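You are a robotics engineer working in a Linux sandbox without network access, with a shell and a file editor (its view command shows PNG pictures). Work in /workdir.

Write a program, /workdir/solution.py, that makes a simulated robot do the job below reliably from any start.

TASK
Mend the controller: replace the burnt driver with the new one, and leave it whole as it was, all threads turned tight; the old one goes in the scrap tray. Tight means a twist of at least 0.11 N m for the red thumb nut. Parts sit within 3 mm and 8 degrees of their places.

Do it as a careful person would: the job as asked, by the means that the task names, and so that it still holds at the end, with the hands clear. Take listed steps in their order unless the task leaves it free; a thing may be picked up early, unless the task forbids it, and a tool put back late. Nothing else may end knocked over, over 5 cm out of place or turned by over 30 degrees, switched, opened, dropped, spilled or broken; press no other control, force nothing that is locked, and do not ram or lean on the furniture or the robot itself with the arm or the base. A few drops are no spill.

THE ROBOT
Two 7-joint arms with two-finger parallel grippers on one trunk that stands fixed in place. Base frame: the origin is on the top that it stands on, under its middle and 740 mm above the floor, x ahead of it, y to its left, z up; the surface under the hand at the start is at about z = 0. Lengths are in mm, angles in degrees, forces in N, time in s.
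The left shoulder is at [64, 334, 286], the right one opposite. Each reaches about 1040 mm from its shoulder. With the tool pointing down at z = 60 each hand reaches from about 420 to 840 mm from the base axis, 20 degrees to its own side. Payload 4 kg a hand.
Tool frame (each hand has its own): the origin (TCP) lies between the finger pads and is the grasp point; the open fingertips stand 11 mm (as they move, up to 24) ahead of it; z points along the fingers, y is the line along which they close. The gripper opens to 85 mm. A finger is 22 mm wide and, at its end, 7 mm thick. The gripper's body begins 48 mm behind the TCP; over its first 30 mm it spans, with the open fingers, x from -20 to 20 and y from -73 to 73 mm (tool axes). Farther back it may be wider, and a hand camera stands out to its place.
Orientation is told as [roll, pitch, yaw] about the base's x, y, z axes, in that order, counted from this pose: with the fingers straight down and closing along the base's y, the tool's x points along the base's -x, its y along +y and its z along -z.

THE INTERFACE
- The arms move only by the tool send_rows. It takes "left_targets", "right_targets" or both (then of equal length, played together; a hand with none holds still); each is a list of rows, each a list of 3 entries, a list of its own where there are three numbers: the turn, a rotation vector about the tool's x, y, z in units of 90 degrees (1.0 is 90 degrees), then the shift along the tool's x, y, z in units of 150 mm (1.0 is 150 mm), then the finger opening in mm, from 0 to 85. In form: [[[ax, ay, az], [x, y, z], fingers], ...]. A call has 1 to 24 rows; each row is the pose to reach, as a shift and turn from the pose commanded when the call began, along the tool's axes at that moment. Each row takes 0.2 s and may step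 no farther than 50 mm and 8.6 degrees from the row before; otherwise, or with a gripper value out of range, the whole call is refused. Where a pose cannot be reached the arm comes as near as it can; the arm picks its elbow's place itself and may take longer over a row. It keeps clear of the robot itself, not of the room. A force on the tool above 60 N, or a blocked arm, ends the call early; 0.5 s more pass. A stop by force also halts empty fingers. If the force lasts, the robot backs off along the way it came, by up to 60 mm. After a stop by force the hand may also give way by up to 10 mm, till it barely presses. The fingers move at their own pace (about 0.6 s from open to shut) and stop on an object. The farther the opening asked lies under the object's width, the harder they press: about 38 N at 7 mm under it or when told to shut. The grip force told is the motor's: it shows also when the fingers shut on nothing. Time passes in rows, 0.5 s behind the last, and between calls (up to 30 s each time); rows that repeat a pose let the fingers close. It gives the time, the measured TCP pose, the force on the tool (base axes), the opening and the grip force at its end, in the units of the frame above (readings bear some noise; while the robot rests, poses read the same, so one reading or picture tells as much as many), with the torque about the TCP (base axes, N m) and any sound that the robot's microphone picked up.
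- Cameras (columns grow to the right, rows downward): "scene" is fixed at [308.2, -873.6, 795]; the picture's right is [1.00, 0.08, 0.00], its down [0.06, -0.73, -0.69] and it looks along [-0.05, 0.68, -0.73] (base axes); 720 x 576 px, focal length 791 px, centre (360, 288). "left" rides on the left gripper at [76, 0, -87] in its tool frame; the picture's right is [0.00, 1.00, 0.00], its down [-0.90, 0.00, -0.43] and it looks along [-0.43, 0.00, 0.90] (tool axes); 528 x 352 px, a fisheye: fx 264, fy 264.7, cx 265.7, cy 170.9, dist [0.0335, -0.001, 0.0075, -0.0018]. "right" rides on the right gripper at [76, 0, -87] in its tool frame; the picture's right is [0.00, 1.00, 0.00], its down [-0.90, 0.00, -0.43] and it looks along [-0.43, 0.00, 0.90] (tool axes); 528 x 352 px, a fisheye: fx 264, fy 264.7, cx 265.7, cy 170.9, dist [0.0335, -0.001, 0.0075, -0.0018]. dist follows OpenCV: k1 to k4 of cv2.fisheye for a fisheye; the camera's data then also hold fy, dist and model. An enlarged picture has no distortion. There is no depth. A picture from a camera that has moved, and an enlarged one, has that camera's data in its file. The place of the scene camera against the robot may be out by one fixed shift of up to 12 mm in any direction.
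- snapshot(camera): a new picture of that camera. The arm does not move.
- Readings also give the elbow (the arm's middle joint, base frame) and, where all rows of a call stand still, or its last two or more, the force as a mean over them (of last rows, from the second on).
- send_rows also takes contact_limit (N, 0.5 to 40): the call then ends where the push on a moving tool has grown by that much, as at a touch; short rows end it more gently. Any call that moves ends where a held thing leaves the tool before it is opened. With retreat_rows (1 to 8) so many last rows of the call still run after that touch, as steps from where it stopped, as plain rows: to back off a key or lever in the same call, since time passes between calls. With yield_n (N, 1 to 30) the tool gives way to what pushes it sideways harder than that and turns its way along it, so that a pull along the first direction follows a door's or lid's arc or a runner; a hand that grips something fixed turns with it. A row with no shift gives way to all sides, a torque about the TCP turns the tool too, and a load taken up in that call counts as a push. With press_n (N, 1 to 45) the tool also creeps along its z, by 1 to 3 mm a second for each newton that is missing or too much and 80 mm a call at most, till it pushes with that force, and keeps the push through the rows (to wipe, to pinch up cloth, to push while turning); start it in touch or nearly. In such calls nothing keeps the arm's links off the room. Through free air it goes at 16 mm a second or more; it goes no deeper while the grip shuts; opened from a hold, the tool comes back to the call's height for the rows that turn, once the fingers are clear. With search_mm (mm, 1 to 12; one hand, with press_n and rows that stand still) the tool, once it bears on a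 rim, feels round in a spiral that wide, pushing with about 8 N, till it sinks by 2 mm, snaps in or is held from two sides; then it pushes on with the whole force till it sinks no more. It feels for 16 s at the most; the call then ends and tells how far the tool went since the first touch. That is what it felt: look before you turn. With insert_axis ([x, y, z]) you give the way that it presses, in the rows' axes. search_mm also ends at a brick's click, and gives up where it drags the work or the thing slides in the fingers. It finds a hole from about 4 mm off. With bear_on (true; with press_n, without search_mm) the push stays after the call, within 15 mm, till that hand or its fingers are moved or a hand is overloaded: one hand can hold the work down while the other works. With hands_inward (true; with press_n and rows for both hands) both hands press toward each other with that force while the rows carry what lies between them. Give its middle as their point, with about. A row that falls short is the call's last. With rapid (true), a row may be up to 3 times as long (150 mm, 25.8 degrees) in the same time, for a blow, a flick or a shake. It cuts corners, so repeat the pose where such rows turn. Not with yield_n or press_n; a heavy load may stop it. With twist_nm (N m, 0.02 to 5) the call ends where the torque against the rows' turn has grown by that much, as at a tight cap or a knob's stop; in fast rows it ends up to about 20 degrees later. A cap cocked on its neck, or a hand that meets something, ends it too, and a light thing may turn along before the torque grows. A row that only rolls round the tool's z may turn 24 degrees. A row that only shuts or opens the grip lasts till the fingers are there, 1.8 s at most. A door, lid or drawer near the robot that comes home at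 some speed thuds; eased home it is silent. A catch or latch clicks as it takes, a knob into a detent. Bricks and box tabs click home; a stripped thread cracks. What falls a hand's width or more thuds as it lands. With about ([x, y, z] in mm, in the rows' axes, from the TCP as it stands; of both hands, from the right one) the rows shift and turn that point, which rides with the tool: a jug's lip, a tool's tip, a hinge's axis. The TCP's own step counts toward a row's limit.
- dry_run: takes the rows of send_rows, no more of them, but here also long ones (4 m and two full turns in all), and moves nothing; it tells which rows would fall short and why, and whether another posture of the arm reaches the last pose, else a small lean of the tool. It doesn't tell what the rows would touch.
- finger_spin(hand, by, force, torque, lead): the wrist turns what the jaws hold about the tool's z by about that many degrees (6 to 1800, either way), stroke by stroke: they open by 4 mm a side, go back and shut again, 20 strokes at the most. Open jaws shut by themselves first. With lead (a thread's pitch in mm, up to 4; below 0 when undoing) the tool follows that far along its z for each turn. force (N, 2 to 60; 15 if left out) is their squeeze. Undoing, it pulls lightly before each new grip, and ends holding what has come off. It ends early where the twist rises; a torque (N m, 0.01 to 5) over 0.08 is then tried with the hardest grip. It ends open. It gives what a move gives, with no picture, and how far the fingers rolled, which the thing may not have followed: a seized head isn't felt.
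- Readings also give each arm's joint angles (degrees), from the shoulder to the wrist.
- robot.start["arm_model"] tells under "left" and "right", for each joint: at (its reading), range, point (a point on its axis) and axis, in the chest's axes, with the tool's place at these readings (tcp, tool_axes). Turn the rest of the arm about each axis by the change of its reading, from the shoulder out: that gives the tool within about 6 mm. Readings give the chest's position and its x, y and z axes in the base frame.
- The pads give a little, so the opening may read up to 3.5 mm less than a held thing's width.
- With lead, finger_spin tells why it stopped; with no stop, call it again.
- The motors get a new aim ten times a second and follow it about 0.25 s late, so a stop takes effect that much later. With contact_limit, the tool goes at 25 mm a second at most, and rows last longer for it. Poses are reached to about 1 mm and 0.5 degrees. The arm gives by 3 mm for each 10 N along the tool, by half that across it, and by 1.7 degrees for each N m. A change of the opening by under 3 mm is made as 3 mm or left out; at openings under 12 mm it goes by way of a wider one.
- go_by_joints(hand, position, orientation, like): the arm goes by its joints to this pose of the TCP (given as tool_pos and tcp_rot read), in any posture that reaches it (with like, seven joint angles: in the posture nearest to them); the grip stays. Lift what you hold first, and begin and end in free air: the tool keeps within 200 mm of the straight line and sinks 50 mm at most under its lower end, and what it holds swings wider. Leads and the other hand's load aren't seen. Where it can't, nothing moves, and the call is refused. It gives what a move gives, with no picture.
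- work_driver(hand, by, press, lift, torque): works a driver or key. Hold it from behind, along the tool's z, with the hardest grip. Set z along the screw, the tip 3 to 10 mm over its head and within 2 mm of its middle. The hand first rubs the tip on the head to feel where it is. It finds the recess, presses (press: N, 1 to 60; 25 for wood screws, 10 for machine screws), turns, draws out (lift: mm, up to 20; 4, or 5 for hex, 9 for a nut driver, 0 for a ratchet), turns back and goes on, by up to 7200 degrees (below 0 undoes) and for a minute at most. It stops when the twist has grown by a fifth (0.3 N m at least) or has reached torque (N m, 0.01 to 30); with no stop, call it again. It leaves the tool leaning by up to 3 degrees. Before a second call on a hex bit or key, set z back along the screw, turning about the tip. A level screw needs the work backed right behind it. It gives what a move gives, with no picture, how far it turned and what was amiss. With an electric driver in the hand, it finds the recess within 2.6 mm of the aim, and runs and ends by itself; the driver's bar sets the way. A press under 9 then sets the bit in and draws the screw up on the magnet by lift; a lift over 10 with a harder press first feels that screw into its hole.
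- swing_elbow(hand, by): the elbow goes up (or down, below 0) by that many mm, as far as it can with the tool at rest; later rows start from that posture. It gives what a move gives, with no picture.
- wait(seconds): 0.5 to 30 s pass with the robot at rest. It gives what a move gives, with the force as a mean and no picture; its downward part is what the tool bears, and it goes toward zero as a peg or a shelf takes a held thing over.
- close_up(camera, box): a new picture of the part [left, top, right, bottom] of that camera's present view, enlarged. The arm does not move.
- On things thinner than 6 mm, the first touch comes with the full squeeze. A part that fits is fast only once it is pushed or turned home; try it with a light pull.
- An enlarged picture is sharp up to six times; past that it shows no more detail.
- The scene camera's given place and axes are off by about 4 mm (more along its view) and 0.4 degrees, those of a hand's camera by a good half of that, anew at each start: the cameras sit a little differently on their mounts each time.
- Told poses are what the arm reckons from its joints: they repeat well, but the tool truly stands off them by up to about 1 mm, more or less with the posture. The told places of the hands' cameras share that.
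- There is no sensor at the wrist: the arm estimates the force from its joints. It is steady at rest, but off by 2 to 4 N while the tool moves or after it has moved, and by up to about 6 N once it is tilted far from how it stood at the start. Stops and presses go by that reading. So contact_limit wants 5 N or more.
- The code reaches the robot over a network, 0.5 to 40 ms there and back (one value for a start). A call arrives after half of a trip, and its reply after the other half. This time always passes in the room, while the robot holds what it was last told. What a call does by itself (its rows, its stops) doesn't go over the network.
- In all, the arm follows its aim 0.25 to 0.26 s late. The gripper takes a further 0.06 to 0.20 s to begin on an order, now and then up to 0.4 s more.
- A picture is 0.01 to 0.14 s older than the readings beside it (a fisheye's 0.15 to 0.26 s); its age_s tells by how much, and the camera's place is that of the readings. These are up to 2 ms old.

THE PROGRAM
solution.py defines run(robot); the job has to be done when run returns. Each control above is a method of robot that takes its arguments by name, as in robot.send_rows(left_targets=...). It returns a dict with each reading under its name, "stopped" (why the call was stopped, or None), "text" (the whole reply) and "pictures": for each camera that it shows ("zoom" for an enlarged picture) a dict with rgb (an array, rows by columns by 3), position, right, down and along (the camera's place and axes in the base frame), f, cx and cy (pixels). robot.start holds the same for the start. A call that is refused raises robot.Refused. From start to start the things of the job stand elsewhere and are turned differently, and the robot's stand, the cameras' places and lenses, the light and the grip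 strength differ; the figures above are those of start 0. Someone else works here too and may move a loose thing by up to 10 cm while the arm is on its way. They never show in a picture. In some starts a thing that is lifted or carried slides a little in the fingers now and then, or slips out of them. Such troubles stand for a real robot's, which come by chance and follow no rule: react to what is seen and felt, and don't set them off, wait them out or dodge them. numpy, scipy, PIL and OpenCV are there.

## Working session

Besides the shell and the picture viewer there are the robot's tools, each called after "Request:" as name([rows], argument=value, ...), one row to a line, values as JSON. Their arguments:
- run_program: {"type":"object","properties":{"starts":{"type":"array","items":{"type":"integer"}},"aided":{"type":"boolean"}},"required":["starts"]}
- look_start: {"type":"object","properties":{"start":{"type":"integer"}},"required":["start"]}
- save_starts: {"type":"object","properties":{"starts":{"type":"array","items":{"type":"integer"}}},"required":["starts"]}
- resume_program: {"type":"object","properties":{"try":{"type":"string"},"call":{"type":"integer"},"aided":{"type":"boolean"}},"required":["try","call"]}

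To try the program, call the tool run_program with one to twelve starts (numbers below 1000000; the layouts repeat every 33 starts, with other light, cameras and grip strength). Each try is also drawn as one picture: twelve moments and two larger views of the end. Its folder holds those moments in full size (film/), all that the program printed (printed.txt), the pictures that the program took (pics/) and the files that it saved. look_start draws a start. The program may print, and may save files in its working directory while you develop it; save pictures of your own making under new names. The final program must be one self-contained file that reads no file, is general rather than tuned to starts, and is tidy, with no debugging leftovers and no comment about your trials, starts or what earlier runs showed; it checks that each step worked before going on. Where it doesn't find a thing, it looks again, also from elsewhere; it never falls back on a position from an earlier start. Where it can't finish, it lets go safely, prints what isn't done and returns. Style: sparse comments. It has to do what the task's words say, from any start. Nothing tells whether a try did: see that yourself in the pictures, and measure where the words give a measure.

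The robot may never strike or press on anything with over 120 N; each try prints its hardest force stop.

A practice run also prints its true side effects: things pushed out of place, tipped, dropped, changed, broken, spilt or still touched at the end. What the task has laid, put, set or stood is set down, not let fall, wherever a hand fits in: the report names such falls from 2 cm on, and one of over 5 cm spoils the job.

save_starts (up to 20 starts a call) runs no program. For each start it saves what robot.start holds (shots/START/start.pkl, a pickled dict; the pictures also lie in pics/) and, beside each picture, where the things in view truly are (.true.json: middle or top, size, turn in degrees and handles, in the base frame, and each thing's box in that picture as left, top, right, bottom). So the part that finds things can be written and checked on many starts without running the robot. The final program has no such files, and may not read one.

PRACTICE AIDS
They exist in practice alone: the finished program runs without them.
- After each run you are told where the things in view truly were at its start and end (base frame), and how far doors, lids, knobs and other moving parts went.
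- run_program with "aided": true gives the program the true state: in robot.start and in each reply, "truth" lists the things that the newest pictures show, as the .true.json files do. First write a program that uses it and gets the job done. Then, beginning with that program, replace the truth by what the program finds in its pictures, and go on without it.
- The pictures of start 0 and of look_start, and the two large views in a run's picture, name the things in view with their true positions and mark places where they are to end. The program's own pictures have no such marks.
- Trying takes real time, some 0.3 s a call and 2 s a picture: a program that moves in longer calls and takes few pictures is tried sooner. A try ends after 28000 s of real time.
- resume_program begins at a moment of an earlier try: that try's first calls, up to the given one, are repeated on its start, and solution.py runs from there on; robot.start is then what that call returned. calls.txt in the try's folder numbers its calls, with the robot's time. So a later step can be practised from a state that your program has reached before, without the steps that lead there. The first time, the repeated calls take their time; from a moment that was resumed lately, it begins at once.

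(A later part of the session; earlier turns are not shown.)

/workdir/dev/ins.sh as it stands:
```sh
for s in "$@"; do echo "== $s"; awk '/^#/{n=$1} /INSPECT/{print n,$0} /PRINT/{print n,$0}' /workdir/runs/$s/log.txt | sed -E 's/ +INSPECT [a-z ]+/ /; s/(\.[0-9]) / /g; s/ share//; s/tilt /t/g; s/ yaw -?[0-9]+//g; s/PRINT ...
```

```bash
cd /workdir; cat dev/drops2.py; N=30 bash dev/ins.sh 032_start48 032_start55 032_start59; ls runs | tail -15
```

```text
_rng = np.random.default_rng()
_send = Arm.send
def _dropping(arm, frames, orders=None, **o):
    t = arm.load; names = [f.name for f in traceback.extract_stack()]
    if t and not t.astray and 'follow' in names and 'tidy_up' not in names and len(frames) > 3 and _S.get('drops', 0) < 3 and _rng.random() < RATE[t.name]:
        k = int(_rng.integers(1, len(frames))); _S['drops'] = _S.get('drops', 0) + 1; order = arm.order
        log('PRINT DROP', t.name, _f(frames[k].p))
        _send(arm, frames[:k]); _send(arm, frames[k:k + 2], [min(arm.read('opening') + 22, 85)] * len(frames[k:k + 2])); _send(arm, [arm.frame] * 3)
        return 'the held thing left the tool'
    return _send(arm, frames, orders, **o)
Arm.send = _dropping
RATE = {'hood': 0.1, 'thumb nut': 0.09, 'new driver': 0.2, 'burnt driver': 0.3}
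== 032_start48
#136 PRINT DROP burnt driver 295 -357 215.6;#139  burnt driver slipped out;#145 322 -397 11 t133 true 321 -395 11 t133;#149  fingers met something at the burnt driver;#156 321 -395 11 t133 true 321 -395 11 t133;#163  fingers met something at the burnt driver;#170 320 -396 11 t133 true 321 -395 11 t133;#174  fingers met something at the burnt driver;#181 320 -395 11 t133 true 321 -395 11 t133;#187  fingers met something at the burnt driver;#194 322 -397 11 t133 true 321 -395 11 t133;#198  left arm has no clear way there;#198 PRINT Not done: put the burnt driver in the scrap tray; fit the new driver; put the hood back; tighten the second thumb nut; tighten the first thumb nut; slide the controller back; take the hands away;
== 032_start55
#104 PRINT DROP hood -29 -162 142.5;#107  hood slipped out;#113 -28 -159 20 t0 true -29 -161 20 t0;#122 PRINT DROP burnt driver 255 -253 110.0;#125  burnt driver slipped out;#131 257 -252 12 t64 true 256 -256 11 t0;#135  fingers met something at the burnt driver;#142 256 -255 11 t0 true 256 -256 11 t0;#148  fingers met something at the burnt driver;#155 262 -262 11 NONE true 256 -256 11 t0;#161 262 -254 11 NONE true 256 -256 11 t0;#167 262 -252 11 t0 true 256 -256 11 t0;#172  fingers met something at the burnt driver;#179 263 -254 11 NONE true 256 -256 11 t0;#185 261 -255 19 NONE true 256 -256 11 t0;#197  burnt driver cannot be made out;#209 257 -256 11 t0 true 256 -256 11 t0;#209  left arm has no room there;#210 PRINT Not done: put the burnt driver in the scrap tray; fit the new driver; put the hood back; tighten the second thumb nut; tighten the first thumb nut; slide the controller back; take the hands away;
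== 032_start59
#119 PRINT DROP burnt driver 96 136 110.0;#122  burnt driver slipped out;#142 -0 72 11 NONE true 156 156 34 t0;#150 180 134 27 t180 true 202 112 34 t0;#154  fingers met something at the burnt driver;#161 179 133 26 t179 true 202 112 34 t3;#203  scrap tray is nowhere to be seen;#206  right arm does not get there;#208  burnt driver slipped out;#214 247 23 29 t178 true 216 28 34 t3;#224  right arm does not get there;#230 PRINT Not done: put the burnt driver in the scrap tray; fit the new driver; put the hood back; tighten the second thumb nut; tighten the first thumb nut; slide the controller back; take the hands away;
031_start2
031_start28
031_start44
032_start48
032_start49
032_start50
032_start51
032_start52
032_start54
032_start55
032_start56
032_start57
032_start58
032_start59
032_start60
```

```bash
cd /workdir; cat src/3_models.py | sed -n 1,210p
```

```text
def on_leaflet(marks):
    return np.array([(x, -94 + 0.53 * z, z) for x, z, *_ in marks], float)


# Patterns, for finding things from afar: points, their colour and their weight.
LEAFLET_PATTERN = [
    (on_leaflet([(-164, 89), (-107, 71), (-83, 115), (-33, 97), (32, 76), (90, 61), (177, 61)]), "red", 1.5),
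    (on_leaflet([(-21, 200), (-1, 195), (19, 190)]), "purple", 0.5),
    (on_leaflet([(-160, 160), (-130, 145), (-100, 150), (134, 61), (100, 35), (170, 35), (25, 35)]), "pale", -1),
    (on_leaflet(lattice(np.linspace(-198, 198, 8), (15, 135, 215), 0)), "pale", 2),
    (lattice(np.linspace(-200, 200, 7), -108, 0), "table", 1),
]
HOOD_TOP = lattice((-64, -40, -26, 26, 40, 64), (-22, 22), 40)
FAN = np.vstack([drum(0, 0, 40, 13, 6), drum(0, 0, 40, 5, 3)])
HOOD_PATTERN = [
    (HOOD_TOP, "pale", 2), (drum(0, 0, 40, 24, 8), "pale", 1), (FAN, "dark", 2),
    (np.vstack([lattice((-50, 50), (-50, 50), 0), lattice((-90, 90), (-15, 15), 0)]), "pale", -1),
]
HOOD_BULK = lattice((-60, -45, -30, 0, 30, 45, 60), (-15, 0, 15), 42)
HOOD_FRINGE = np.vstack([lattice((-50, 0, 50), (-50, -36, 36, 50), 34), lattice((-90, -76, 76, 90), (-15, 15), 34)])
FALLEN_HOOD_PATTERN = [
    (HOOD_BULK, "plain", 1.5), (HOOD_BULK[HOOD_BULK[:, 0] != 0], "pale", 1),
    (HOOD_FRINGE, "pale", -1.3), (HOOD_FRINGE, "table", 0.7),
]
TERMINALS = lattice((-39, -32, -25, -7, 0, 7, 25, 32, 39), (33, 39), 24)
CLOSED_PATTERN = [
    (np.vstack([drum(x, 0, 66, 5, 3) for x in (-STUD_X, STUD_X)]), "red", 2),
    (HOOD_TOP + HOOD_SEAT * UP, "pale", 2), (FAN + HOOD_SEAT * UP, "dark", 1),
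    (lattice((-72, -58, 58, 72), (-37, 37), 12), "dark", 1),
]
HOODED_PATTERN = CLOSED_PATTERN[1:]
OPEN_PATTERN = [
    (TERMINALS, "green", 1), (TERMINALS * (1, -1, 1), "green", -1),
    (lattice(SOCKETS_X, (-1, 7), 36), "purple", 1), (lattice((-66, 66), 0, 36), "purple", -1),
    (np.vstack([lattice((-70, 70), (-33, 0, 33), 16), lattice((-40, 0, 40), -34, 16)]), "dark", 1),
    (np.vstack([lattice((-92, 92), (-30, 30), 8), lattice((-60, 0, 60), (-56, 56), 8)]), "dark", -1),
]
STUD_GAP_PATTERN = [(r * heading(np.arange(70, 291, 11)), "light", weight) for r, weight in ((2.85, -1), (4.2, 1))]
TRAY_PATTERN = [
    (np.vstack([lattice((-50, 0, 50), (-38, 0, 38), 26), lattice((-45, 45), (-33, 33), 4)]), "red", 1),
    (np.vstack([lattice((-63, 63), (-30, 0, 30), (0, 28)), lattice((-40, 0, 40), (-51, 51), (0, 28))]), "red", -1),
]


def slab(x, y, zs, corner):
    return np.vstack([lattice((corner - x, x - corner), (-y, y), zs), lattice((-x, x), (corner - y, y - corner), zs)])


# Outlines, for measuring things from near: convex parts and the colour that ends at their edge.
KNURL, HUB = (drum(0, 0, (4.2, 13.4), 10.45), "red"), (drum(0, 0, (0.2, 4.2), 6.5), "red")
NUT_FACE = np.stack([drum(0, 0, 13.4, radius) for radius in np.arange(4.5, 8.6, 0.5)], 1)
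HOOD_PARTS = [(drum(0, 0, 41.3, 17.25, 32), "shade"), (slab(68.1, 28, (0, 40), 3), "any")]
HOLE_PARTS = [(drum(x, 0, 40, 2.8), "shade") for x in (-STUD_X, STUD_X)]
BASE_PARTS = [(lattice((x - 11, x + 11), (31.1, 40.9), (16, 27)), "green") for x in SOCKETS_X]
BASE_PARTS += [(lattice((-61, 61), (-21.5, 21.5), 21.8), "blue"), (slab(78, 42, (0, 15.5), 5), "shade")]
DRIVER_BOARD = lattice((-10.5, 10.5), (-13, 13), (8.4, 9.8))
HEAT_SINK = lattice((-7, 7), (-4.45, 9.45), (9.8, 22))
TRIMMER = drum(0, -9.35, (9.8, 14.2), 2.9, 16)
HEADERS = [(lattice((x - 1.3, x + 1.3), (-10.2, 10.2), (PIN_LENGTH, 8.4)), "dark") for x in (-7.6, 7.6)]


def driver_parts(colour, eye):
    parts = [(HEAT_SINK, colour), (DRIVER_BOARD, colour)]
    parts.insert(2 if eye[2] < 10 else 0 if eye[1] < -4 else 1, (TRIMMER, "yellow"))
    return HEADERS + parts if eye[2] < 30 else parts


def board_parts(filled):
    """The open controller, with drivers in the sockets at these x."""
    drivers = [(part + (x, 0, DRIVER_SEAT), None) for x in filled for part in (HEAT_SINK, DRIVER_BOARD, TRIMMER)]
    sockets = [(lattice((x - 12, x + 12), (-14, 14), (21, 30)), None) for x in SOCKETS_X]
    studs = [(drum(x, 0, (21, 66), 3, 8), None) for x in (-STUD_X, STUD_X)]
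    dots = [(drum(x, -18, 21.8, 2.5, 16), "yellow") for x in SOCKETS_X]
    return drivers + sockets + studs + dots + BASE_PARTS


def finger_parts(opening):
    """Both fingertips as the hand's camera sees them, in the hand's frame."""
    parts = [(lattice(-10.25, (1.75, 6.85), (-1.2, 33)), "light"),
             (lattice((-10.25, 12), (-2, 20), (32, 60)), None),
             (lattice((-10.25, 9.1), (-0.15, 6.85), (-1.2, 34)), "shade"),
             (np.vstack([lattice(-10.25, (4, 10.5), 7.85), lattice(-10.25, (4, 12.35), (12.5, 34))]), "shade")]
    return [((points + (0, opening / 2, 0)) * (1, side, 1), colour) for side in (-1, 1) for points, colour in parts]


class Thing:
    """Something on the table: where it was last seen, how to find it and how to hold it."""

    pattern = colour = None
    period, likeness = 360, 0.6
    handle, grip_yaws, opening, squeeze = (0, 0, 0), (0, 180), 85, 0
    balls = np.zeros((0, 4))
    footprint = [(0, 40)]
    # How it may lie after a fall: on the table, and on top of something.
    tips = leans = ()
    yaws, grip_axes = range(0, 360, 20), range(0, 360, 90)

    def __init__(self, name, size):
        self.name, self.size = name, np.array(size, float)
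        self.frame = self.held = None
        self.middle = 0.6 * self.size * UP
        self.astray, self.decoys = False, []

    @property
    def fitted(self):
        """Whether it sits on the controller."""
        return self.frame is not None and self.held is None and not self.astray and self.frame.p[2] > 8

    def box(self, margin=0.0):
        x, y, z = self.size / (2, 2, 1) + margin
        return lattice((-x, x), (-y, y), (-margin, z))

    def covers(self, points, margin=0.0):
        return (np.abs(self.frame.inverse()(points)[..., :2]) < self.size[:2] / 2 + margin).all(-1)

    def parts(self, eye):
        return []

    def parts_in(self, view, frame):
        return self.parts(frame.inverse()(view.camera.p))

    def evidence(self, view, frame):
        """How much the picture, apart from its edges, speaks for the thing lying at that frame."""
        canvas = np.zeros_like(view.clear)
        for points, colour in self.parts_in(view, frame)[::-1]:
            cv2.fillConvexPoly(canvas, view.outline(frame(points)).astype(np.int32), float(colour == self.colour))
        return (canvas * (2 * view.colour(self.colour) - 1)).sum() / view.scale(frame.p) ** 2 / 300

    @property
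    def corners(self):
        return np.vstack([points for points, _ in self.parts(-UP)] + [(0, 0, 0)])


class Tray(Thing):
    pattern, colour, period = TRAY_PATTERN, "red", 180

    def __init__(self):
        super().__init__("scrap tray", (110, 85, 28))


class Controller(Thing):
    def __init__(self):
        super().__init__("controller", (156, 84, 66))
        self.pattern, self.filled = CLOSED_PATTERN, list(SOCKETS_X)

    def parts(self, eye):
        if self.pattern is OPEN_PATTERN:
            return board_parts(self.filled)
        return [(points + HOOD_SEAT * UP, colour) for points, colour in HOOD_PARTS]


class Hood(Thing):
    period = 180
    handle, opening, squeeze = (0, 0, 22), 78, 50
    balls = np.array([(x, 0, 0, 37) for x in (-48, 0, 48)], float)
    footprint = [(-45, 46), (0, 52), (45, 46)]
    tips, yaws, grip_axes = lattice((0, -90, 90, 180), 0, 0), (0, -6, 6), (90, 270)
    leans = lattice((0, -25, 25, -55, 55), (0, -18, 18), 0)

    def __init__(self):
        super().__init__("hood", (136, 56, 40))

    @property
    def pattern(self):
        return FALLEN_HOOD_PATTERN if self.astray else HOOD_PATTERN

    def parts(self, eye):
        if eye[2] < 55:
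            return HOOD_PARTS[1:]
        return HOOD_PARTS if self.fitted else HOLE_PARTS + HOOD_PARTS

    def evidence(self, view, frame):
        """The fan and the vents show as stripes on the faces that look toward the camera."""
        eye, score = frame.inverse()(view.camera.p), 0
        for y, z, normal in ((5, 40, UP), (28, 24, (0, 1, 0)), (-28, 24, (0, -1, 0))):
            if (eye - (0, y, z)) @ normal > 0.3 * length(eye):
                line = view.read("light", frame(lattice(np.linspace(-30, 30, 50), y, z)))
                score += ramp(np.abs(np.diff(line)).mean(), 0.04, 0.1) - 0.6
        return score


class Nut(Thing):
    colour, period, likeness = "red", 0, 0.8
    handle, grip_yaws, opening, squeeze = (0, 0, 6.5), range(0, 360, 15), 36, 16
    tips = leans = lattice((0, 41, 90, 180), 0, 0)
    grip_axes = range(0, 360, 10)

    def __init__(self, stud_x):
        super().__init__("thumb nut", (21, 21, 13))
        self.stud_x = stud_x

    def parts(self, eye):
        return [KNURL, HUB] if self.astray else [KNURL]

    def evidence(self, view, frame):
        """Its upper face is plain, while the lower one shows the hub."""
        uneven = np.median(view.read("light", frame(NUT_FACE)).std(1))
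        return super().evidence(view, frame) + (frame.tilt < 20) * (1 - 2 * ramp(uneven, 0.01, 0.035))


class Driver(Thing):
    handle, opening, squeeze = (0, 2.5, 19), 28, 8
    tips = leans = np.vstack([lattice((0, -64, 64, -106, 133, 180), 0, 0), lattice(0, (-71, 71, -106, 106), 0)])

    def __init__(self, name, colour):
        super().__init__(name, (21, 26, 22))
        self.colour = colour

    def parts(self, eye):
        return driver_parts(self.colour, eye)
```

```bash
cd /workdir; python3 dev/lg.py 032_start48 145 150; python3 dev/lg.py 032_start55 142 149; cat dev/lg.py
```

```text
#145 close_up right 
  INSPECT burnt driver 322.3 -397.6 11.1 tilt 133 yaw 116 true 321 -395 11 tilt 133 yaw 119
#146 t338.1 follow/_dropping r8 p 323.8 -396.8 73.6 r 0.0 0.0 26.3 F -0.5 -0.3 1.8 Tz 0.09 o37.2 g0.0
#147 t338.8 descend/_dropping r1 p 324.2 -396.7 56.4 r 0.0 0.0 26.3 F -2.5 -0.6 1.7 Tz 0.12 o37.2 g0.1
#148 t340.1 descend/_dropping r8 c9 p 324.7 -397.1 50.7 r -0.3 0.0 26.3 F -0.4 -0.7 1.2 Tz 0.13 o37.2 g0.0 STOP stopped in row 4 (right hand): the force on the tool changed by as much as was asked; th
#149 t341.0 rise/_dropping r2 p 324.8 -397.0 85.9 r -0.2 0.0 26.3 F -0.5 -1.4 -0.9 Tz 0.1 o37.2 g0.0
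PRINT put the burnt driver in the scrap tray: the fingers met something at the burnt driver
#150 t341.9 travel/_dropping r2 p 324.2 -397.5 129.4 r 0.2 -0.2 25.8 F 0.5 1.2 -1.3 Tz 0.1 o37.2 g0.1
#142 close_up left 
  INSPECT burnt driver 256.3 -255.2 11.0 tilt 0 yaw -61 true 256 -256 11 tilt 0 yaw -60
#143 t341.5 follow/_dropping l9 p 270.8 -275.5 131.2 r -0.3 0.0 67.9 F -0.9 -1.1 -0.1 Tz 0.04 o36.7 g0.1
#144 t343.6 follow/_dropping l8 p 256.6 -255.8 77.5 r 0.0 -0.1 29.2 F -1.1 -0.6 0.7 Tz 0.11 o36.7 g0.1
#145 t344.7 travel/raise_elbow l0 b250 p 256.3 -255.2 77.2 r 0.1 -0.1 29.3 F -0.9 -0.4 0.5 Tz 0.1 o36.7 g0.0
#146 t345.4 descend/_dropping l1 p 256.4 -255.4 60.3 r 0.1 -0.1 29.2 F -0.4 -0.2 -0.6 Tz -0.1 o36.7 g0.0
#147 t347.3 descend/_dropping l8 c9 p 257.9 -258.3 49.9 r -0.7 0.0 29.4 F -2.1 0.8 0.5 Tz 0.13 o36.7 g0.0 STOP stopped in row 6 (left hand): the force on the tool changed by as much as was asked; the 
#148 t348.2 rise/_dropping l2 p 257.8 -257.9 85.9 r -0.7 0.0 29.4 F 0.0 -0.5 0.3 Tz 0.14 o36.7 g0.2
PRINT put the burnt driver in the scrap tray: the fingers met something at the burnt driver
#149 t349.2 travel/_dropping l2 p 257.9 -258.6 129.1 r 0.1 0.1 29.5 F -1.2 -0.3 -0.3 Tz 0.14 o36.7 g0.1
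import sys,re,glob
# lg.py run from to [things] [-q]
a=sys.argv[1:]; d=glob.glob(f'/workdir/runs/*{a[0]}')[-1] if not a[0].startswith('runs') else a[0]
lo,hi=int(a[1]),int(a[2]); th=a[3] if len(a)>3 else ''; n=0
for l in open(d+'/log.txt'):
    l=l.rstrip(); m=re.match(r'#(\d+)',l)
    if m: n=int(m[1])
    if not lo<=n<=hi: continue
    if 'TRUE' in l:
        h,t=l.split('TRUE'); l=h.split()[0]+' '+' '.join(h.split()[-2:])+' '+'|'.join(x.strip() for x in t.split('|') if x.strip()[:1] in th and x.strip())
    if '-q' not in a: l=re.sub(r' q( -?\d+){7}','',l)
    l=re.sub(r"\{'(\w)\w+': ([\d.]+)\}",r'\1\2',l); l=l.replace('_PATTERN','').replace(' t0.0','').replace('  ',' ')
    print(l[:200])
```

```bash
cd /workdir; cat src/4_arm.py src/5_room.py
```

```text
UPPER_ARM, FOREARM, WRIST = 420.8, 314.4, 329.5
NEAREST, FARTHEST = 246.5, 731.0
PICTURE_AGE = 0.26


def hand_balls(opening):
    """Spheres (x, y, z, radius) that cover a hand, in its frame."""
    half = opening / 2
    pairs = [(0, half + 5, 7, 12), (0, half + 10, 28, 14), (0, half + 16, 55, 18), (0, 42, 82, 24), (-55, 25, 185, 32)]
    middle = [(0, 0, 95, 38), (-82, 0, 114, 26), (52, 0, 117, 26)] + [(0, 0, z, 45) for z in range(135, 340, 48)]
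    return np.array(middle + pairs + [(x, -y, z, r) for x, y, z, r in pairs], float)


def hand_blocks(opening):
    """Convex pieces of a hand that its own camera looks past."""
    half, tip = opening / 2, 20 - np.interp(opening, (0, 15, 30, 60, 85), (23.7, 24.2, 23.5, 18.6, 10.9))
    side = [lattice((-11.7, 11.7), (half - 0.3, half + 7.5), (tip - 0.7, tip + 38)),
            lattice((-12, 12), (half + 5, half + 17), (tip + 7, tip + 40)),
            np.vstack([lattice((-19, 19), (half - 1, half + 24), tip + 36), lattice((-19, 19), (5, 45 + half), 70)])]
    return side + [block * (1, -1, 1) for block in side] + [lattice((-25, 25), (-45, 45), (66, 100))]


def chain(a, b, radius, n):
    t = np.linspace(0, 1, n)[:, None]
    points = np.asarray(a, float)[..., None, :] * (1 - t) + np.asarray(b, float)[..., None, :] * t
    return np.concatenate([points, np.full((*points.shape[:-1], 1), radius)], -1)


class Arm:
    """One arm with its hand and camera. A stance is (x, y, z, yaw, pitch) of the hand, and may add a roll."""

    def __init__(self, robot, side):
        self.robot, self.side, self.reply = robot, side, robot.start
        chest = Frame(robot.start["chest position"], np.transpose(robot.start["chest axes"]))
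        joints = chest(robot.start["arm_model"][side]["point"])
        self.shoulder = np.array([*joints[0, :2], joints[1, 2]])
        self.foot = chain(self.shoulder * (1, 1, 0.05), self.shoulder + 35 * UP, 53, 10)
        self.frame = self.measured()
        self.order = min(self.read("opening"), 85.0)
        self.load = None
        self.lens = View(robot.start["pictures"][side])
        self.mount = self.frame.inverse() @ self.lens.camera
        self.mount.R = spin(rotvec_of(self.mount.R))
        self.calibrated, self.cast = False, 0.0
        self.failed = []

    def read(self, name):
        return self.reply[f"{self.side}_{name}"]

    def measured(self):
        R = Rotation.from_euler("xyz", self.read("tcp_rot"), degrees=True).as_matrix()
        return Frame(np.array(self.read("tool_pos")) - R @ TCP, R)

    @property
    def stance(self):
        return stance_of(self.frame)

    def posture(self, stances):
        """Hand axes, leaning a little where the reach needs it, and that lean."""
        R = Rotation.from_euler("ZYX"[:stances.shape[1] - 3], stances[:, 3:], degrees=True).as_matrix()
        wrist = stances[:, :3] + WRIST * R[:, :, 2] - self.shoulder
        radius = length(wrist[:, :2])
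        low, high = (np.sqrt(np.maximum(r ** 2 - wrist[:, 2] ** 2, 0)) for r in (NEAREST, FARTHEST))
        lean = np.degrees((np.clip(radius, np.maximum(low, 170), high) - radius) / WRIST)
        return spin(heading(bearing(wrist) + 90) * lean[:, None]) @ R, np.abs(lean)

    def frame_at(self, stance):
        return Frame(stance[:3], self.posture(np.array([stance], float))[0][0])

    def radius(self, points):
        return length(points[..., :2] - self.shoulder[:2])

    def polar(self, stances):
        """(bearing, radius, z, twist of the wrist, pitch) about the arm's foot."""
        turn = bearing(stances[..., :2] - self.shoulder[:2])
        twist = wrap(stances[..., 3] - turn - 180)
        return np.stack([turn, self.radius(stances), stances[..., 2], twist, stances[..., 4]], -1)

    def unpolar(self, polars):
        turn, radius, z, twist, pitch = polars.T
        place = self.shoulder + radius[:, None] * heading(turn)
        return np.stack([place[:, 0], place[:, 1], z, turn + twist + 180, pitch], -1)

    def has_failed(self, stances):
        """How often the hand has had trouble at about these stances."""
        return sum((length(stances[:, :2] - one[:2]) < 20) & (np.abs(wrap(stances[:, 3] - one[3])) < 40)
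                   for one in self.failed)

    def elbow_circle(self, wrists):
        span = np.clip(length(wrists - self.shoulder), 150, UPPER_ARM + FOREARM - 1)[..., None]
        axis = (wrists - self.shoulder) / length(wrists - self.shoulder)[..., None]
        out = (UPPER_ARM ** 2 - FOREARM ** 2 + span ** 2) / (2 * span)
        aside = heading(bearing(axis) + 90) * np.sqrt(UPPER_ARM ** 2 - out ** 2)
        return self.shoulder + out * axis, np.cross(axis, aside), aside

    def joint_room(self, stances):
        """How far the joints stay from their limits, and the wrist from flipping over, with the elbow up."""
        R = self.posture(stances)[0]
        wrists = stances[:, :3] + WRIST * R[:, :, 2]
        middle, top, aside = self.elbow_circle(wrists)
        forearm = (middle + top - wrists) / FOREARM
        hinge = np.cross(forearm, R[:, :, 2])
        bend = np.degrees(np.arctan2(length(hinge), (forearm * R[:, :, 2]).sum(1)))
        downward = np.degrees((hinge * aside).sum(1) / length(aside)) - 0.4 * length(stances[:, 4:])
        twist = wrap(bearing(np.einsum("ni,nij->nj", hinge, R)) + 90)
        swivel = bearing(wrists - self.shoulder)
        return np.min([168 - np.abs(swivel), 115 - bend, 163 - np.abs(twist), downward], 0)

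    def link_balls(self, wrists, elbows):
        return np.concatenate([chain(self.shoulder, elbows, 58, 7)[..., 2:, :], chain(elbows, wrists, 52, 6)], -2)

    def balls_at(self, stances, opening, load=None, swing=25.0):
        """For each stance, spheres that cover the hand with its load, the links, and these as the elbow swings."""
        R = self.posture(stances)[0]
        own = hand_balls(opening) if load is None else np.vstack([hand_balls(opening), load.balls])
        hand = np.tile(own, (len(R), 1, 1))
        hand[..., :3] = stances[:, None, :3] + np.einsum("nij,mj->nmi", R, own[:, :3])
        wrists = stances[:, :3] + WRIST * R[:, :, 2]
        middle, top, aside = self.elbow_circle(wrists)
        angle = np.radians(swing).reshape(-1, 1)
        swung = [self.link_balls(wrists, middle + top * np.cos(a) + aside * np.sin(a)) for a in (angle, -angle)]
        return hand, self.link_balls(wrists, middle + top), np.concatenate([hand] + swung, 1)

    def balls(self):
        """Spheres that cover the arm as it stands."""
        hand = hand_balls(self.read("opening"))
        hand[:, :3] = self.frame(hand[:, :3])
        elbow = np.array(self.read("elbow"))
        return np.vstack([hand, chain(self.shoulder, elbow, 58, 9), chain(elbow, self.frame(WRIST * UP), 52, 7)])

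    def elbow_aside(self):
        """How far the elbow has swung out of the upright plane, as an angle and a distance."""
        middle, top, aside = self.elbow_circle(self.frame(WRIST * UP))
        out = np.array(self.read("elbow")) - middle
        return abs(np.degrees(np.arctan2(out @ aside, out @ top))), abs(out @ aside) / length(aside)

    def raise_elbow(self, beyond=22):
        for _ in range(2):
            angle, distance = self.elbow_aside()
            if angle < beyond or distance < 40:
                return
            try:
                self.reply = self.robot.swing_elbow(hand=self.side, by=250)
            except self.robot.Refused:
                return

    def send(self, frames, orders=None, **options):
        """Plays one row for each frame; gives why the call stopped early, if it did."""
        orders = orders or [self.order] * len(frames)
        tool = Frame(self.frame(TCP), self.frame.R @ TOOL_AXES).inverse()
        rows = [[(rotvec_of(tool.R @ f.R @ TOOL_AXES) / 90).tolist(), (tool(f(TCP)) / 150).tolist(), float(order)]
                for f, order in zip(frames, orders)]
        self.reply = self.robot.send_rows(**{f"{self.side}_targets": rows}, **options)
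        self.order = orders[-1]
        stopped, reached = self.reply["stopped"], self.measured()
        fell_short = length(reached.p - frames[-1].p) > 3 + 0.7 * length(self.read("wrist_force"))
        self.frame = reached if stopped or fell_short or "press_n" in options else frames[-1]
        return stopped

    def settle(self, gain=0.5):
        """In free air: draws the reckoned pose toward the noisy reading."""
        now = self.measured()
        shift, turn = now.p - self.frame.p, rotvec_of(now.R @ self.frame.R.T)
        if length(shift) > 2 or length(turn) > 1.5:
            gain = 1.0
        self.frame = Frame(self.frame.p + gain * shift, spin(gain * turn) @ self.frame.R)

    def spaced(self, corners, step=42.0):
        """Frames, at most a row apart, from here through these."""
        frames = []
        for start, end in zip([self.frame] + corners, corners):
            shift, turn = end.p - start.p, rotvec_of(end.R @ start.R.T)
            n = int(np.ceil(max(length(shift) / step, length(turn) / 8.4, 1)))
            frames += [Frame(start.p + shift * t, spin(turn * t) @ start.R) for t in np.arange(1, n + 1) / n]
        return frames

    def line(self, goal, step=30.0, order=None, **options):
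        """Goes straight to a frame near by, in one call."""
        frames = self.spaced([goal], max(step, length(goal.p - self.frame.p) / 23.9))
        return self.send(frames, None if order is None else [order] * len(frames), **options)

    def rise(self, by, step=30.0, **options):
        return self.line(self.frame.shifted(by * UP), step, **options)

    def fingers(self, order):
        self.send([self.frame], [order])
        return self.read("opening")

    def grips(self, thing):
        return 1 < self.read("opening") < length(thing.size[1:]) + 1 and self.read("finger_force") > 5

    def picture(self, points=None, border=8):
        """The whole view, or the part of it round these points enlarged."""
        time.sleep(PICTURE_AGE)
        camera = self.frame @ self.mount
        if points is None:
            view = View(self.robot.snapshot(camera=self.side)["pictures"][self.side], camera, self.cast)
        else:
            pixels = self.lens.pixels(camera.inverse()(points))
            low, high = pixels.min(0), pixels.max(0)
            half = np.clip((high - low).max() / 2 + border, 44, self.lens.size.min() / 2 - 1)
            middle = np.clip((low + high) / 2, half, self.lens.size - half)
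            box = [int(v) for v in (*(middle - half), *(middle + half))]
            view = View(self.robot.close_up(camera=self.side, box=box)["pictures"]["zoom"], camera, self.cast)
        for block in hand_blocks(self.read("opening")):
            view.hide(self.frame(block))
        return view


def stance_of(frame):
    return np.array([*frame.p, bearing(frame.R[:, 1]) - 90, np.degrees(np.arctan2(-frame.R[2, 0], frame.R[2, 2]))])
TRAVEL_HEIGHT, REST_HEIGHT = 110.0, 370.0
CELL = 6
BALL = np.vstack([drum(0, 0, 0, 1, 10), drum(0, 0, (-0.7, 0.7), 0.7, 8), UP, -UP])
CAMERA_POST = np.vstack([chain((-10, 0, 115), (-150, 0, 725), 23, 26), chain((-100, 0, 790), (-160, 0, 780), 65, 2),
                         chain((-85, 14, 95), (52, 14, 95), 18, 9), chain((-85, -14, 95), (52, -14, 95), 18, 9),
                         chain((0, 0, 15), (0, 0, 55), 46, 3)])
LEAFLET_FACE = on_leaflet(lattice(np.linspace(-202, 202, 9), np.linspace(20, 280, 6)))


def outside(*depths):
    """Distance from a convex body, given how far beyond each of its faces a point lies."""
    depths = np.stack(depths, -1)
    return length(np.maximum(depths, 0)) + np.minimum(depths.max(-1), 0)


def gap_between(balls, others):
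    low, high = balls[..., :3].min((0, 1)) - 200, balls[..., :3].max((0, 1)) + 200
    gap = np.full(len(balls), 200.0)
    for other in others[((others[:, :3] > low) & (others[:, :3] < high)).all(1)]:
        gap = np.minimum(gap, (length(balls[..., :3] - other[:3]) - balls[..., 3]).min(1) - other[3])
    return gap


class Room:
    """What stands round the arms: where the table is bare and where a hand may go."""

    def __init__(self, arms, things):
        self.arms, self.things = arms, things
        self.fixed = np.vstack([CAMERA_POST] + [arm.foot for arm in arms])
        self.cells = floor_grid((150, 0), 900, CELL)
        self.table, self.bare, self.seen = (np.zeros(self.cells.shape[:2], bool) for _ in range(3))
        self.visited = np.vstack([self.fixed] + [arm.balls() for arm in arms])
        self.leaflet = self.walls = self.rim = None
        self.random = np.random.default_rng(0)

    def partner(self, arm):
        return self.arms[arm is self.arms[0]]

    def mask_robot(self, view, viewer=None):
        for ball in np.vstack([self.fixed] + [arm.balls() for arm in self.arms if arm is not viewer]):
            if view.camera.inverse()(ball[:3])[2] > ball[3]:
                view.hide(ball[:3] + ball[3] * BALL)
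        return view

    def note(self, view):
        """Adds a wide view to the map of the table."""
        vote = votes([view], "table", self.cells)
        vote[length(self.cells - view.camera.p) > 3 * view.camera.p[2]] = 0
        self.seen |= vote != 0
        self.table |= cv2.morphologyEx((vote > 0.3).astype(np.uint8), cv2.MORPH_OPEN, np.ones((3, 3))) > 0
        self.bare = self.table & (vote > -0.6)
        _, labels, stats, _ = cv2.connectedComponentsWithStats(self.table.astype(np.uint8))
        wide = self.cells[self.table & (stats[labels, cv2.CC_STAT_AREA] > 150)]
        feet = [arm.shoulder for arm in self.arms] + [np.zeros(3)]
        self.rim = cv2.convexHull(np.vstack([wide, *feet])[:, :2].astype(np.float32))[:, 0]
        self.place_walls()

    def place_walls(self):
        """A wall may stand anywhere behind the leaflet, beyond the table seen so far."""
        angles = np.arange(0, 360, 15) if self.leaflet is None else self.leaflet.yaw + 90 + np.arange(-21, 22, 3)
        normals = heading(angles)
        reached = (self.visited[:, :3] @ normals.T + self.visited[:, 3:] + 15).max(0)
        self.walls = normals, np.maximum((self.rim @ normals[:, :2].T).max(0), reached)

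    def on_table(self, point, margin=0):
        if self.leaflet and (np.abs(self.leaflet.inverse()(point)[:2]) < (195, 85)).all():
            return False
        return cv2.pointPolygonTest(self.rim, (float(point[0]), float(point[1])), True) > margin

    def bareness(self, points, mover):
        """How far the table is bare round each point."""
        free = self.bare.copy() if mover.held else self.table | mover.covers(self.cells, 25)
        for thing in self.things:
            if thing is not mover and thing.frame is not None and not thing.fitted:
                free &= ~thing.covers(self.cells, 12)
        index = np.clip(np.rint((points - self.cells[0, 0]) / CELL).astype(int), 0, len(free) - 1)
        return CELL * cv2.distanceTransform(free.astype(np.uint8), cv2.DIST_L2, 5)[index[..., 0], index[..., 1]]

    def clearance(self, arm, stances, opening, load=None, lean=8.0, swing=25.0, others=False, beside=None, slack=0):
        """The room left round the arm at each stance; below zero it cannot go there."""
        stances = np.atleast_2d(stances)
        hand, links, whole = arm.balls_at(stances, opening, load, swing)
        partner = self.partner(arm)
        points, radii = whole[..., :3], whole[..., 3]
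        gaps = [(lean + slack - arm.posture(stances)[1]) * 8, 2 * arm.joint_room(stances),
                gap_between(hand, self.fixed), gap_between(links, CAMERA_POST),
                gap_between(whole, partner.foot) - 15 + slack,
                ((self.walls[1] - points @ self.walls[0].T).min(-1) - radii).min(1) - 10]
        if self.leaflet is None:
            gaps.append((points[..., 2] - radii).min(1) - 280)
        else:
            x, y, z = np.moveaxis(self.leaflet.inverse()(points), -1, 0)
            slant = np.maximum.reduce([(-96 - y + 0.53 * z) / 1.132, (y - 100 + 0.19 * z) / 1.018, z - 268])
            gaps.append((outside(np.abs(x) - 210, slant) - radii).min(1) - 10)
        if others:
            # The robot keeps its arms apart by itself, so a near miss counts for little.
            gap = gap_between(whole, partner.balls()) - 10
            gaps.append(np.maximum(gap, gap / 8))
        for thing in self.things if beside else ():
            if thing is not beside and thing.frame is not None:
                depths = np.abs(thing.frame.inverse()(hand[..., :3]) - thing.size * UP / 2) - thing.size / 2
                gap = (outside(*np.moveaxis(depths, -1, 0)) - hand[..., 3]).min(1) + 3
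                gaps.append(np.where(thing.covers(stances[:, :3]), np.inf, gap))
        return np.min(gaps, 0)

    def route(self, arm, goal, opening):
        """Stances, a row apart, that lead round the arm's foot and over the work to the goal."""
        if self.clearance(arm, goal, opening, arm.load, slack=15) < -8:
            raise Trouble(f"the {arm.side} arm has no room there")
        first, last = arm.polar(arm.stance), arm.polar(goal)
        ends = self.clearance(arm, [arm.stance, goal], opening, arm.load, others=True)
        height = max(TRAVEL_HEIGHT, 85 - arm.load.held.p[2] if arm.load else 0)
        limits = (-165, 200, height, -155, -60), (165, 760, 450, 155, 60)

        def lifted(polar, z=height):
            return np.array([*polar[:2], max(polar[2], z), *polar[3:]])

        def rows(vias):
            corners = [first, lifted(first), *vias, lifted(last), last]
            path = [first[None]]
            for a, b in zip(corners, corners[1:]):
                turn, out, up, twist, pitch = b - a
                travel = length(np.array([np.radians(turn) * max(a[1], b[1]), out, up]))
                n = int(np.ceil(max(travel / 36, np.hypot(turn + twist, pitch) / 7.2, abs(twist) / 11) - 0.01))
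                path.append(np.linspace(a, b, n + 1)[1:])
            return arm.unpolar(np.vstack(path))

        def judged(vias):
            """How much room the way lacks in all, and the least that it has."""
            fine = np.repeat(rows(vias), 2, 0)
            room = self.clearance(arm, (fine[1:] + fine[:-1]) / 2, opening, arm.load, others=True)
            count = np.arange(len(room))
            wanted = np.minimum(12, np.minimum(ends[0] + count, ends[1] + count[::-1])) - 2
            return length(np.maximum(wanted - room, 0)), room.min(), vias

        a, b = lifted(first), lifted(last)
        plans = [np.linspace(a, b, 5)[1:4]] + [np.linspace(lifted(a, z), lifted(b, z), 3) for z in (200, REST_HEIGHT)]
        for mix in itertools.product((0, 1), (0, 1), (0, 1), (0, 0.5, 1), (0.5,)):
            via = a + (b - a) * mix
            plans.append(np.array([(a + via) / 2, via, (via + b) / 2]))
        for z, early, late in itertools.product((200, REST_HEIGHT), (-25, 0, 25), (-25, 0, 25)):
            vias = np.linspace(lifted(a, z), lifted(b, z), 4)
            vias[:, :2] = (a[0] + early, a[1]), (a[0] + early, 230), (b[0] + late, 230), (b[0] + late, b[1])
            plans.append(vias)
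        plans.sort(key=lambda vias: len(rows(vias)))
        best = judged(plans.pop(0))
        for count in range(600):
            lack, least, vias = best
            if lack == 0 or count > 200 and least > min(3, ends.min()):
                break
            nudge = self.random.normal(size=(self.random.choice((1, len(vias))), 5)) * (15, 80, 60, 50, 5)
            nudge *= self.random.random() * (self.random.random(nudge.shape) < 0.4) * 2
            vias = plans.pop(0) if plans else np.clip(vias + nudge, *limits)
            best = min(best, judged(vias), key=lambda result: result[0])
        if best[1] < min(0, ends.min()) - 3:
            raise Trouble(f"the {arm.side} arm has no clear way there")
        return rows(best[2])[1:]

    def lookouts(self, arm, points):
        """Stances from which the hand's camera sees these points, with the share that each sees."""
        polars = self.random.uniform((-150, 200, 210, -140, 0), (150, 640, 360, 140, 0), (2500, 5))
        stances = arm.unpolar(polars)
        stances = stances[length(stances[:, None, :2] - points[:, :2]).min(1) < 260][:500]
        if len(stances):
            stances = stances[self.clearance(arm, stances, 85, lean=4) > 25]
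        shares = []
        for stance in stances:
            camera = level(*stance[:4]) @ arm.mount
            pixels = arm.lens.pixels(camera.inverse()(points)) / arm.lens.size
            rays, balls = points - camera.p, self.fixed[:, :3] - camera.p
            nearest = rays[:, None] * np.clip(rays @ balls.T / length(rays)[:, None] ** 2, 0, 1)[..., None]
            unblocked = (length(nearest - balls) > self.fixed[:, 3] + 8).all(1)
            inside = ((pixels > (0.12, 0.05)) & (pixels < (0.88, 0.58))).all(1)
            shares.append((unblocked * inside * ramp(length(rays), 1100, 300)).mean())
        return stances, np.array(shares)
```

```bash
cd /workdir; grep TRUE runs/032_start48/log.txt | tail -2 | cut -c1-500; grep TRUE runs/032_start55/log.txt | tail -1 | cut -c1-500; python3 dev/ov.py 4 380 032:48:insp 032:55:insp | tail -2; ls runs/032_start48/v | tail -5; cat dev/ov.py
```

```text
#192 tNone inspect/picture close_up right TRUE C 285 -217 33 y-20 t0 | H 114 -144 20 y-80 t0 | D 255 -206 34 y-20 t0 | D 315 -227 34 y-20 t0 | D 192 -355 11 y64 t0 | N 272 -328 7 y-170 t0 | N 438 -252 7 y117 t0 | B 321 -395 11 y119 t133 | T 394 -415 14 y142 t0 | L 539 -71 133 y-45 t0
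#194 tNone inspect/picture close_up right TRUE C 285 -217 33 y-20 t0 | H 114 -144 20 y-80 t0 | D 255 -206 34 y-20 t0 | D 315 -227 34 y-20 t0 | D 192 -355 11 y64 t0 | N 272 -328 7 y-170 t0 | N 438 -252 7 y117 t0 | B 321 -395 11 y119 t133 | T 394 -415 14 y142 t0 | L 539 -71 133 y-45 t0
#209 tNone inspect/picture close_up left TRUE C 149 -182 33 y-61 t0 | H -29 -161 20 y-79 t0 | D 134 -154 34 y-61 t0 | D 165 -210 34 y-61 t0 | D 234 -313 11 y99 t0 | N 240 -108 7 y80 t0 | N 240 -18 7 y94 t0 | B 256 -256 11 y-60 t0 | T 322 -267 14 y54 t0 | L 535 -137 133 y-34 t0
0181_inspburnt.pkl
0189_wide.pkl
0190_scene.pkl
0192_inspburnt.pkl
0194_inspburnt.pkl
import sys,pickle; sys.path.insert(0,'/workdir/dev')
from sol import *
from PIL import Image
np.set_printoptions(precision=2,suppress=True,linewidth=200)
def overlay(v,parts,f,text=''):
    im=v.rgb.copy(); im[v.clear<.5]=(im[v.clear<.5]*.7+(0,0,60)).astype(np.uint8)
    if f is not None:
        pr=edge_probes(v,parts,f)
        if pr:
            for u in pr[1]: cv2.circle(im,(int((u[0]-.5)*4),int((u[1]-.5)*4)),5,(0,255,255),-1,cv2.LINE_AA,2)
    cv2.putText(im,text,(3,16),0,.55,(255,255,0),1); return im
def sheet(ims,cols=4,w=440,out='/workdir/pics/m.jpg'):
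    ims=[cv2.resize(i,(w,int(i.shape[0]*w/i.shape[1])),interpolation=cv2.INTER_AREA) for i in ims]; h=max(i.shape[0] for i in ims)
    M=np.zeros((-(-len(ims)//cols)*h,cols*w,3),np.uint8)
    for k,i in enumerate(ims): M[k//cols*h:k//cols*h+i.shape[0],k%cols*w:k%cols*w+w]=i
    Image.fromarray(M).save(out,quality=88)
def bundle(data,pf,x0,sig,fr,reaches=(2,1.2,.8,.6,.5,.4,.4),names=None):
    """data: list of (view,frame[,extra]); pf(x,frame,view,*extra)->parts with fixed topology"""
    x=np.array(x0,float); sig=np.array(sig,float); F=[d[1] for d in data]; fr=np.array(fr,float); mv=np.zeros((len(F),6)); n=len(x)
    for reach in reaches:
        rows=[];rhs=[]
        for i,d in enumerate(data):
            v=d[0]; f=F[i]; parts=pf(x,f,v,*d[2:]); sc=v.scale(f.p); local,pix,nor,idx=edge_probes(v,parts,f)
            dparts=[pf(x+.01*e,f,v,*d[2:]) for e in np.eye(n)]
            for k in set(idx):
                o=idx==k; off,seen=edge_offsets(v,parts[k][1],pix[o],nor[o],max(reach*sc,2)); g=seen&np.isfinite(off)
                if not g.any(): continue
                L=local[o][g]; w=f(L); u=pix[o][g]; nn=nor[o][g]
                S=np.stack([((v.project(w+.01*e)-u)*nn).sum(1)*100 for e in np.eye(3)],1)
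                P=parts[k][0]; ri=cv2.convexHull(v.project(f(P)).astype(np.float32),returnPoints=False)[:,0]; rj=np.roll(ri,-1)
                A=P[ri];B=P[rj]; t=np.clip(((L[:,None]-A)*(B-A)).sum(-1)/(((B-A)**2).sum(-1)+1e-9),0,1); e=length(A+t[...,None]*(B-A)-L[:,None]).argmin(1); t=t[np.arange(len(L)),e][:,None]
                J=np.zeros((len(L),n+6*len(F)))
                for m in range(n):
                    D=(dparts[m][k][0]-P)*100; J[:,m]=(((D[ri[e]]*(1-t)+D[rj[e]]*t)@f.R.T)*S).sum(1)*sig[m]
                J[:,n+6*i:n+6*i+6]=np.hstack([S,np.radians(np.cross(w-f.p,S))])*fr
                rows.append(J/sc); rhs.append(off[g]/sc)
        J=np.vstack(rows); r=np.concatenate(rhs); st=np.zeros(J.shape[1]); prior=np.r_[(x-x0)/np.maximum(sig,1e-9),mv.ravel()]
        for wd in (1,.6,.4,.3):
            W=1/(1+((r-J@st)/(wd*reach))**2)**2/.25**2; st=np.linalg.solve((J.T*W)@J+np.eye(len(st)),(J.T*W)@r-prior)
        x+=st[:n]*sig; s=st[n:].reshape(-1,6); mv+=s
        F=[Frame(f.p+(c*fr)[:3],spin((c*fr)[3:])@f.R) for f,c in zip(F,s)]
    res=np.abs(r-J@st); sd=np.sqrt(np.diag(np.linalg.inv((J.T*W)@J+np.eye(len(st)))))[:n]*sig
    print(' '.join(f'{a}={b:.2f}({c:.2f})' for a,b,c in zip(names.split(),x,sd)),'| med res %.3f p80 %.3f'%(np.median(res),np.percentile(res,80)))
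    return x,F
import glob
def lv(f):
    d,k=pickle.load(open(f,'rb')); v=View.__new__(View); v.cast=0.0; v.__dict__.update(d); v.rgb=cv2.imdecode(d['rgb'],1); v.clear=cv2.imdecode(d['clear'],0).astype(np.float32); v.camera=Frame(*d['camera'])
    for n in ('frame','hand','mount','place'):
        if k.get(n): k[n]=Frame(*k[n])
    v.k=k; v.name=f.split('runs/')[-1].replace('_start',':').replace('/v/','#').replace('.pkl',''); return v
def parts_of(v,f=None):
    k=v.k['kind'].replace('held','').replace('insp',''); f=f or v.k['frame']; eye=f.inverse()(v.camera.p)
    if k.startswith('controller'):
        c=Controller(); c.filled=v.k['filled']; c.pattern=OPEN_PATTERN if 'open' in k else HOODED_PATTERN; return c.parts(eye)
    return {'thumb':Nut(0),'hood':Hood(),'new':Driver('','purple'),'burnt':Driver('','dark'),'scrap':Tray()}[k].parts(eye)
def show(f):
    v=lv(f)
    return overlay(v,parts_of(v),v.k['frame'],v.name) if v.k.get('frame') else overlay(v,None,None,v.name)
if __name__=='__main__':
    fs=[f for a in sys.argv[3:] for f in sorted(glob.glob('/workdir/runs/%s_start%s/v/*%s*.pkl'%tuple(a.split(':'))))]
    sheet([show(f) for f in fs],int(sys.argv[1]),int(sys.argv[2]))
def state(f):
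    import io,zlib,sol
    class U(pickle.Unpickler):
        def persistent_load(p,n): return getattr(sol,n)
    return U(io.BytesIO(zlib.decompress(pickle.load(open(f,'rb'))))).load()
```

```bash
cd /workdir; python3 dev/lg.py 032_start59 119 143 CBT | cut -c1-150 | awk 'NR<8 || /TRUE|C |INSP|PRINT/' | head -30; python3 dev/lg.py 032_start55 120 210 | grep -E "descend.*c9|tray" | cut -c1-130; python3 dev/ov.py 4 380 032:59:insp 032:55:01[2-5]*insp | tail -2; ls runs/032_start55
```

```text
#119 t284.4 rise/_dropping r8 c30 p 178.8 132.8 86.5 r 0.0 -0.3 -43.3 F -0.6 -0.3 -1.9 Tz -0.02 o13.9 g22.6 heard: pop
PRINT DROP burnt driver 96.0 136.6 110.0
#120 t285.8 follow/_dropping r4 p 123.3 136.5 130.6 r 0.2 -0.2 -39.1 F -1.1 0.4 -0.2 Tz -0.14 o13.9 g23.0
#121 t286.7 follow/_dropping r2 p 69.2 134.2 130.3 r 0.2 -0.1 -34.5 F 0.4 0.1 0.2 Tz 0.01 o36.0 g0.1
#122 t287.8 follow/_dropping r3 p 69.5 134.1 129.9 r 0.1 0.0 -34.5 F 0.7 0.1 0.1 Tz 0.01 o36.0 g0.1
PRINT put the burnt driver in the scrap tray: the burnt driver slipped out
#123 snapshot right C 179 134 33 y137 t0|B -98 394 11 y-113 t133|T -2 118 14 y-160 t0
#124 snapshot scene C 179 134 33 y137 t0|B -98 394 11 y-113 t133|T -2 118 14 y-160 t0
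#127 snapshot right C 179 134 33 y137 t0|B -98 394 11 y-113 t133|T -2 118 14 y-160 t0
#130 snapshot right C 179 134 33 y137 t0|B -98 394 11 y-113 t133|T -2 118 14 y-160 t0
#132 close_up right C 179 134 33 y137 t0|B -98 394 11 y-113 t133|T -2 118 14 y-160 t0
#134 close_up right C 179 134 33 y137 t0|B -98 394 11 y-113 t133|T -2 118 14 y-160 t0
#135 snapshot right C 179 134 33 y137 t0|B -98 394 11 y-113 t133|T -2 118 14 y-160 t0
#136 snapshot scene C 179 134 33 y137 t0|B -98 394 11 y-113 t133|T -2 118 14 y-160 t0
#140 close_up right C 179 134 33 y137 t0|B -98 394 11 y-113 t133|T -2 118 14 y-160 t0
#142 close_up right C 179 134 33 y137 t0|B -98 394 11 y-113 t133|T -2 118 14 y-160 t0
  INSPECT burnt driver -0.3 72.8 11.0 NONE true 156 156 34 tilt 0 yaw 137
#143 snapshot right C 179 134 33 y137 t0|B -98 394 11 y-113 t133|T -2 118 14 y-160 t0
#120 t291.8 descend/_dropping l3 c9 p 151.7 -179.7 61.5 r -0.3 0.0 119.4 F -1.2 0.0 2.2 Tz 0.13 o28.7 g0.1
PRINT put the burnt driver in the scrap tray: the burnt driver slipped out
#134 t319.6 descend/_dropping l8 c9 p 258.7 -254.9 50.5 r -0.3 0.1 121.0 F -0.8 -1.0 1.6 Tz 0.07 o37.6 g0.0 STOP stopped in row 6 
PRINT put the burnt driver in the scrap tray: the fingers met something at the burnt driver
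#147 t347.3 descend/_dropping l8 c9 p 257.9 -258.3 49.9 r -0.7 0.0 29.4 F -2.1 0.8 0.5 Tz 0.13 o36.7 g0.0 STOP stopped in row 6 (l
PRINT put the burnt driver in the scrap tray: the fingers met something at the burnt driver
#171 t390.2 descend/_dropping l8 c9 p 265.4 -255.9 49.2 r 1.1 -0.2 -151.5 F -2.6 1.8 1.4 Tz 0.12 o37.2 g0.1 STOP stopped in row 7 
PRINT put the burnt driver in the scrap tray: the fingers met something at the burnt driver
PRINT put the burnt driver in the scrap tray: the burnt driver cannot be made out
PRINT put the burnt driver in the scrap tray: the left arm has no room there
PRINT Not done: put the burnt driver in the scrap tray; fit the new driver; put the hood back; tighten the second thumb nut; tight
calls.txt
film
film.png
log.txt
pics
printed.txt
route_209.pkl
solution.py
state_0.pkl
state_10.pkl
state_113.pkl
state_116.pkl
state_53.pkl
state_94.pkl
v
```

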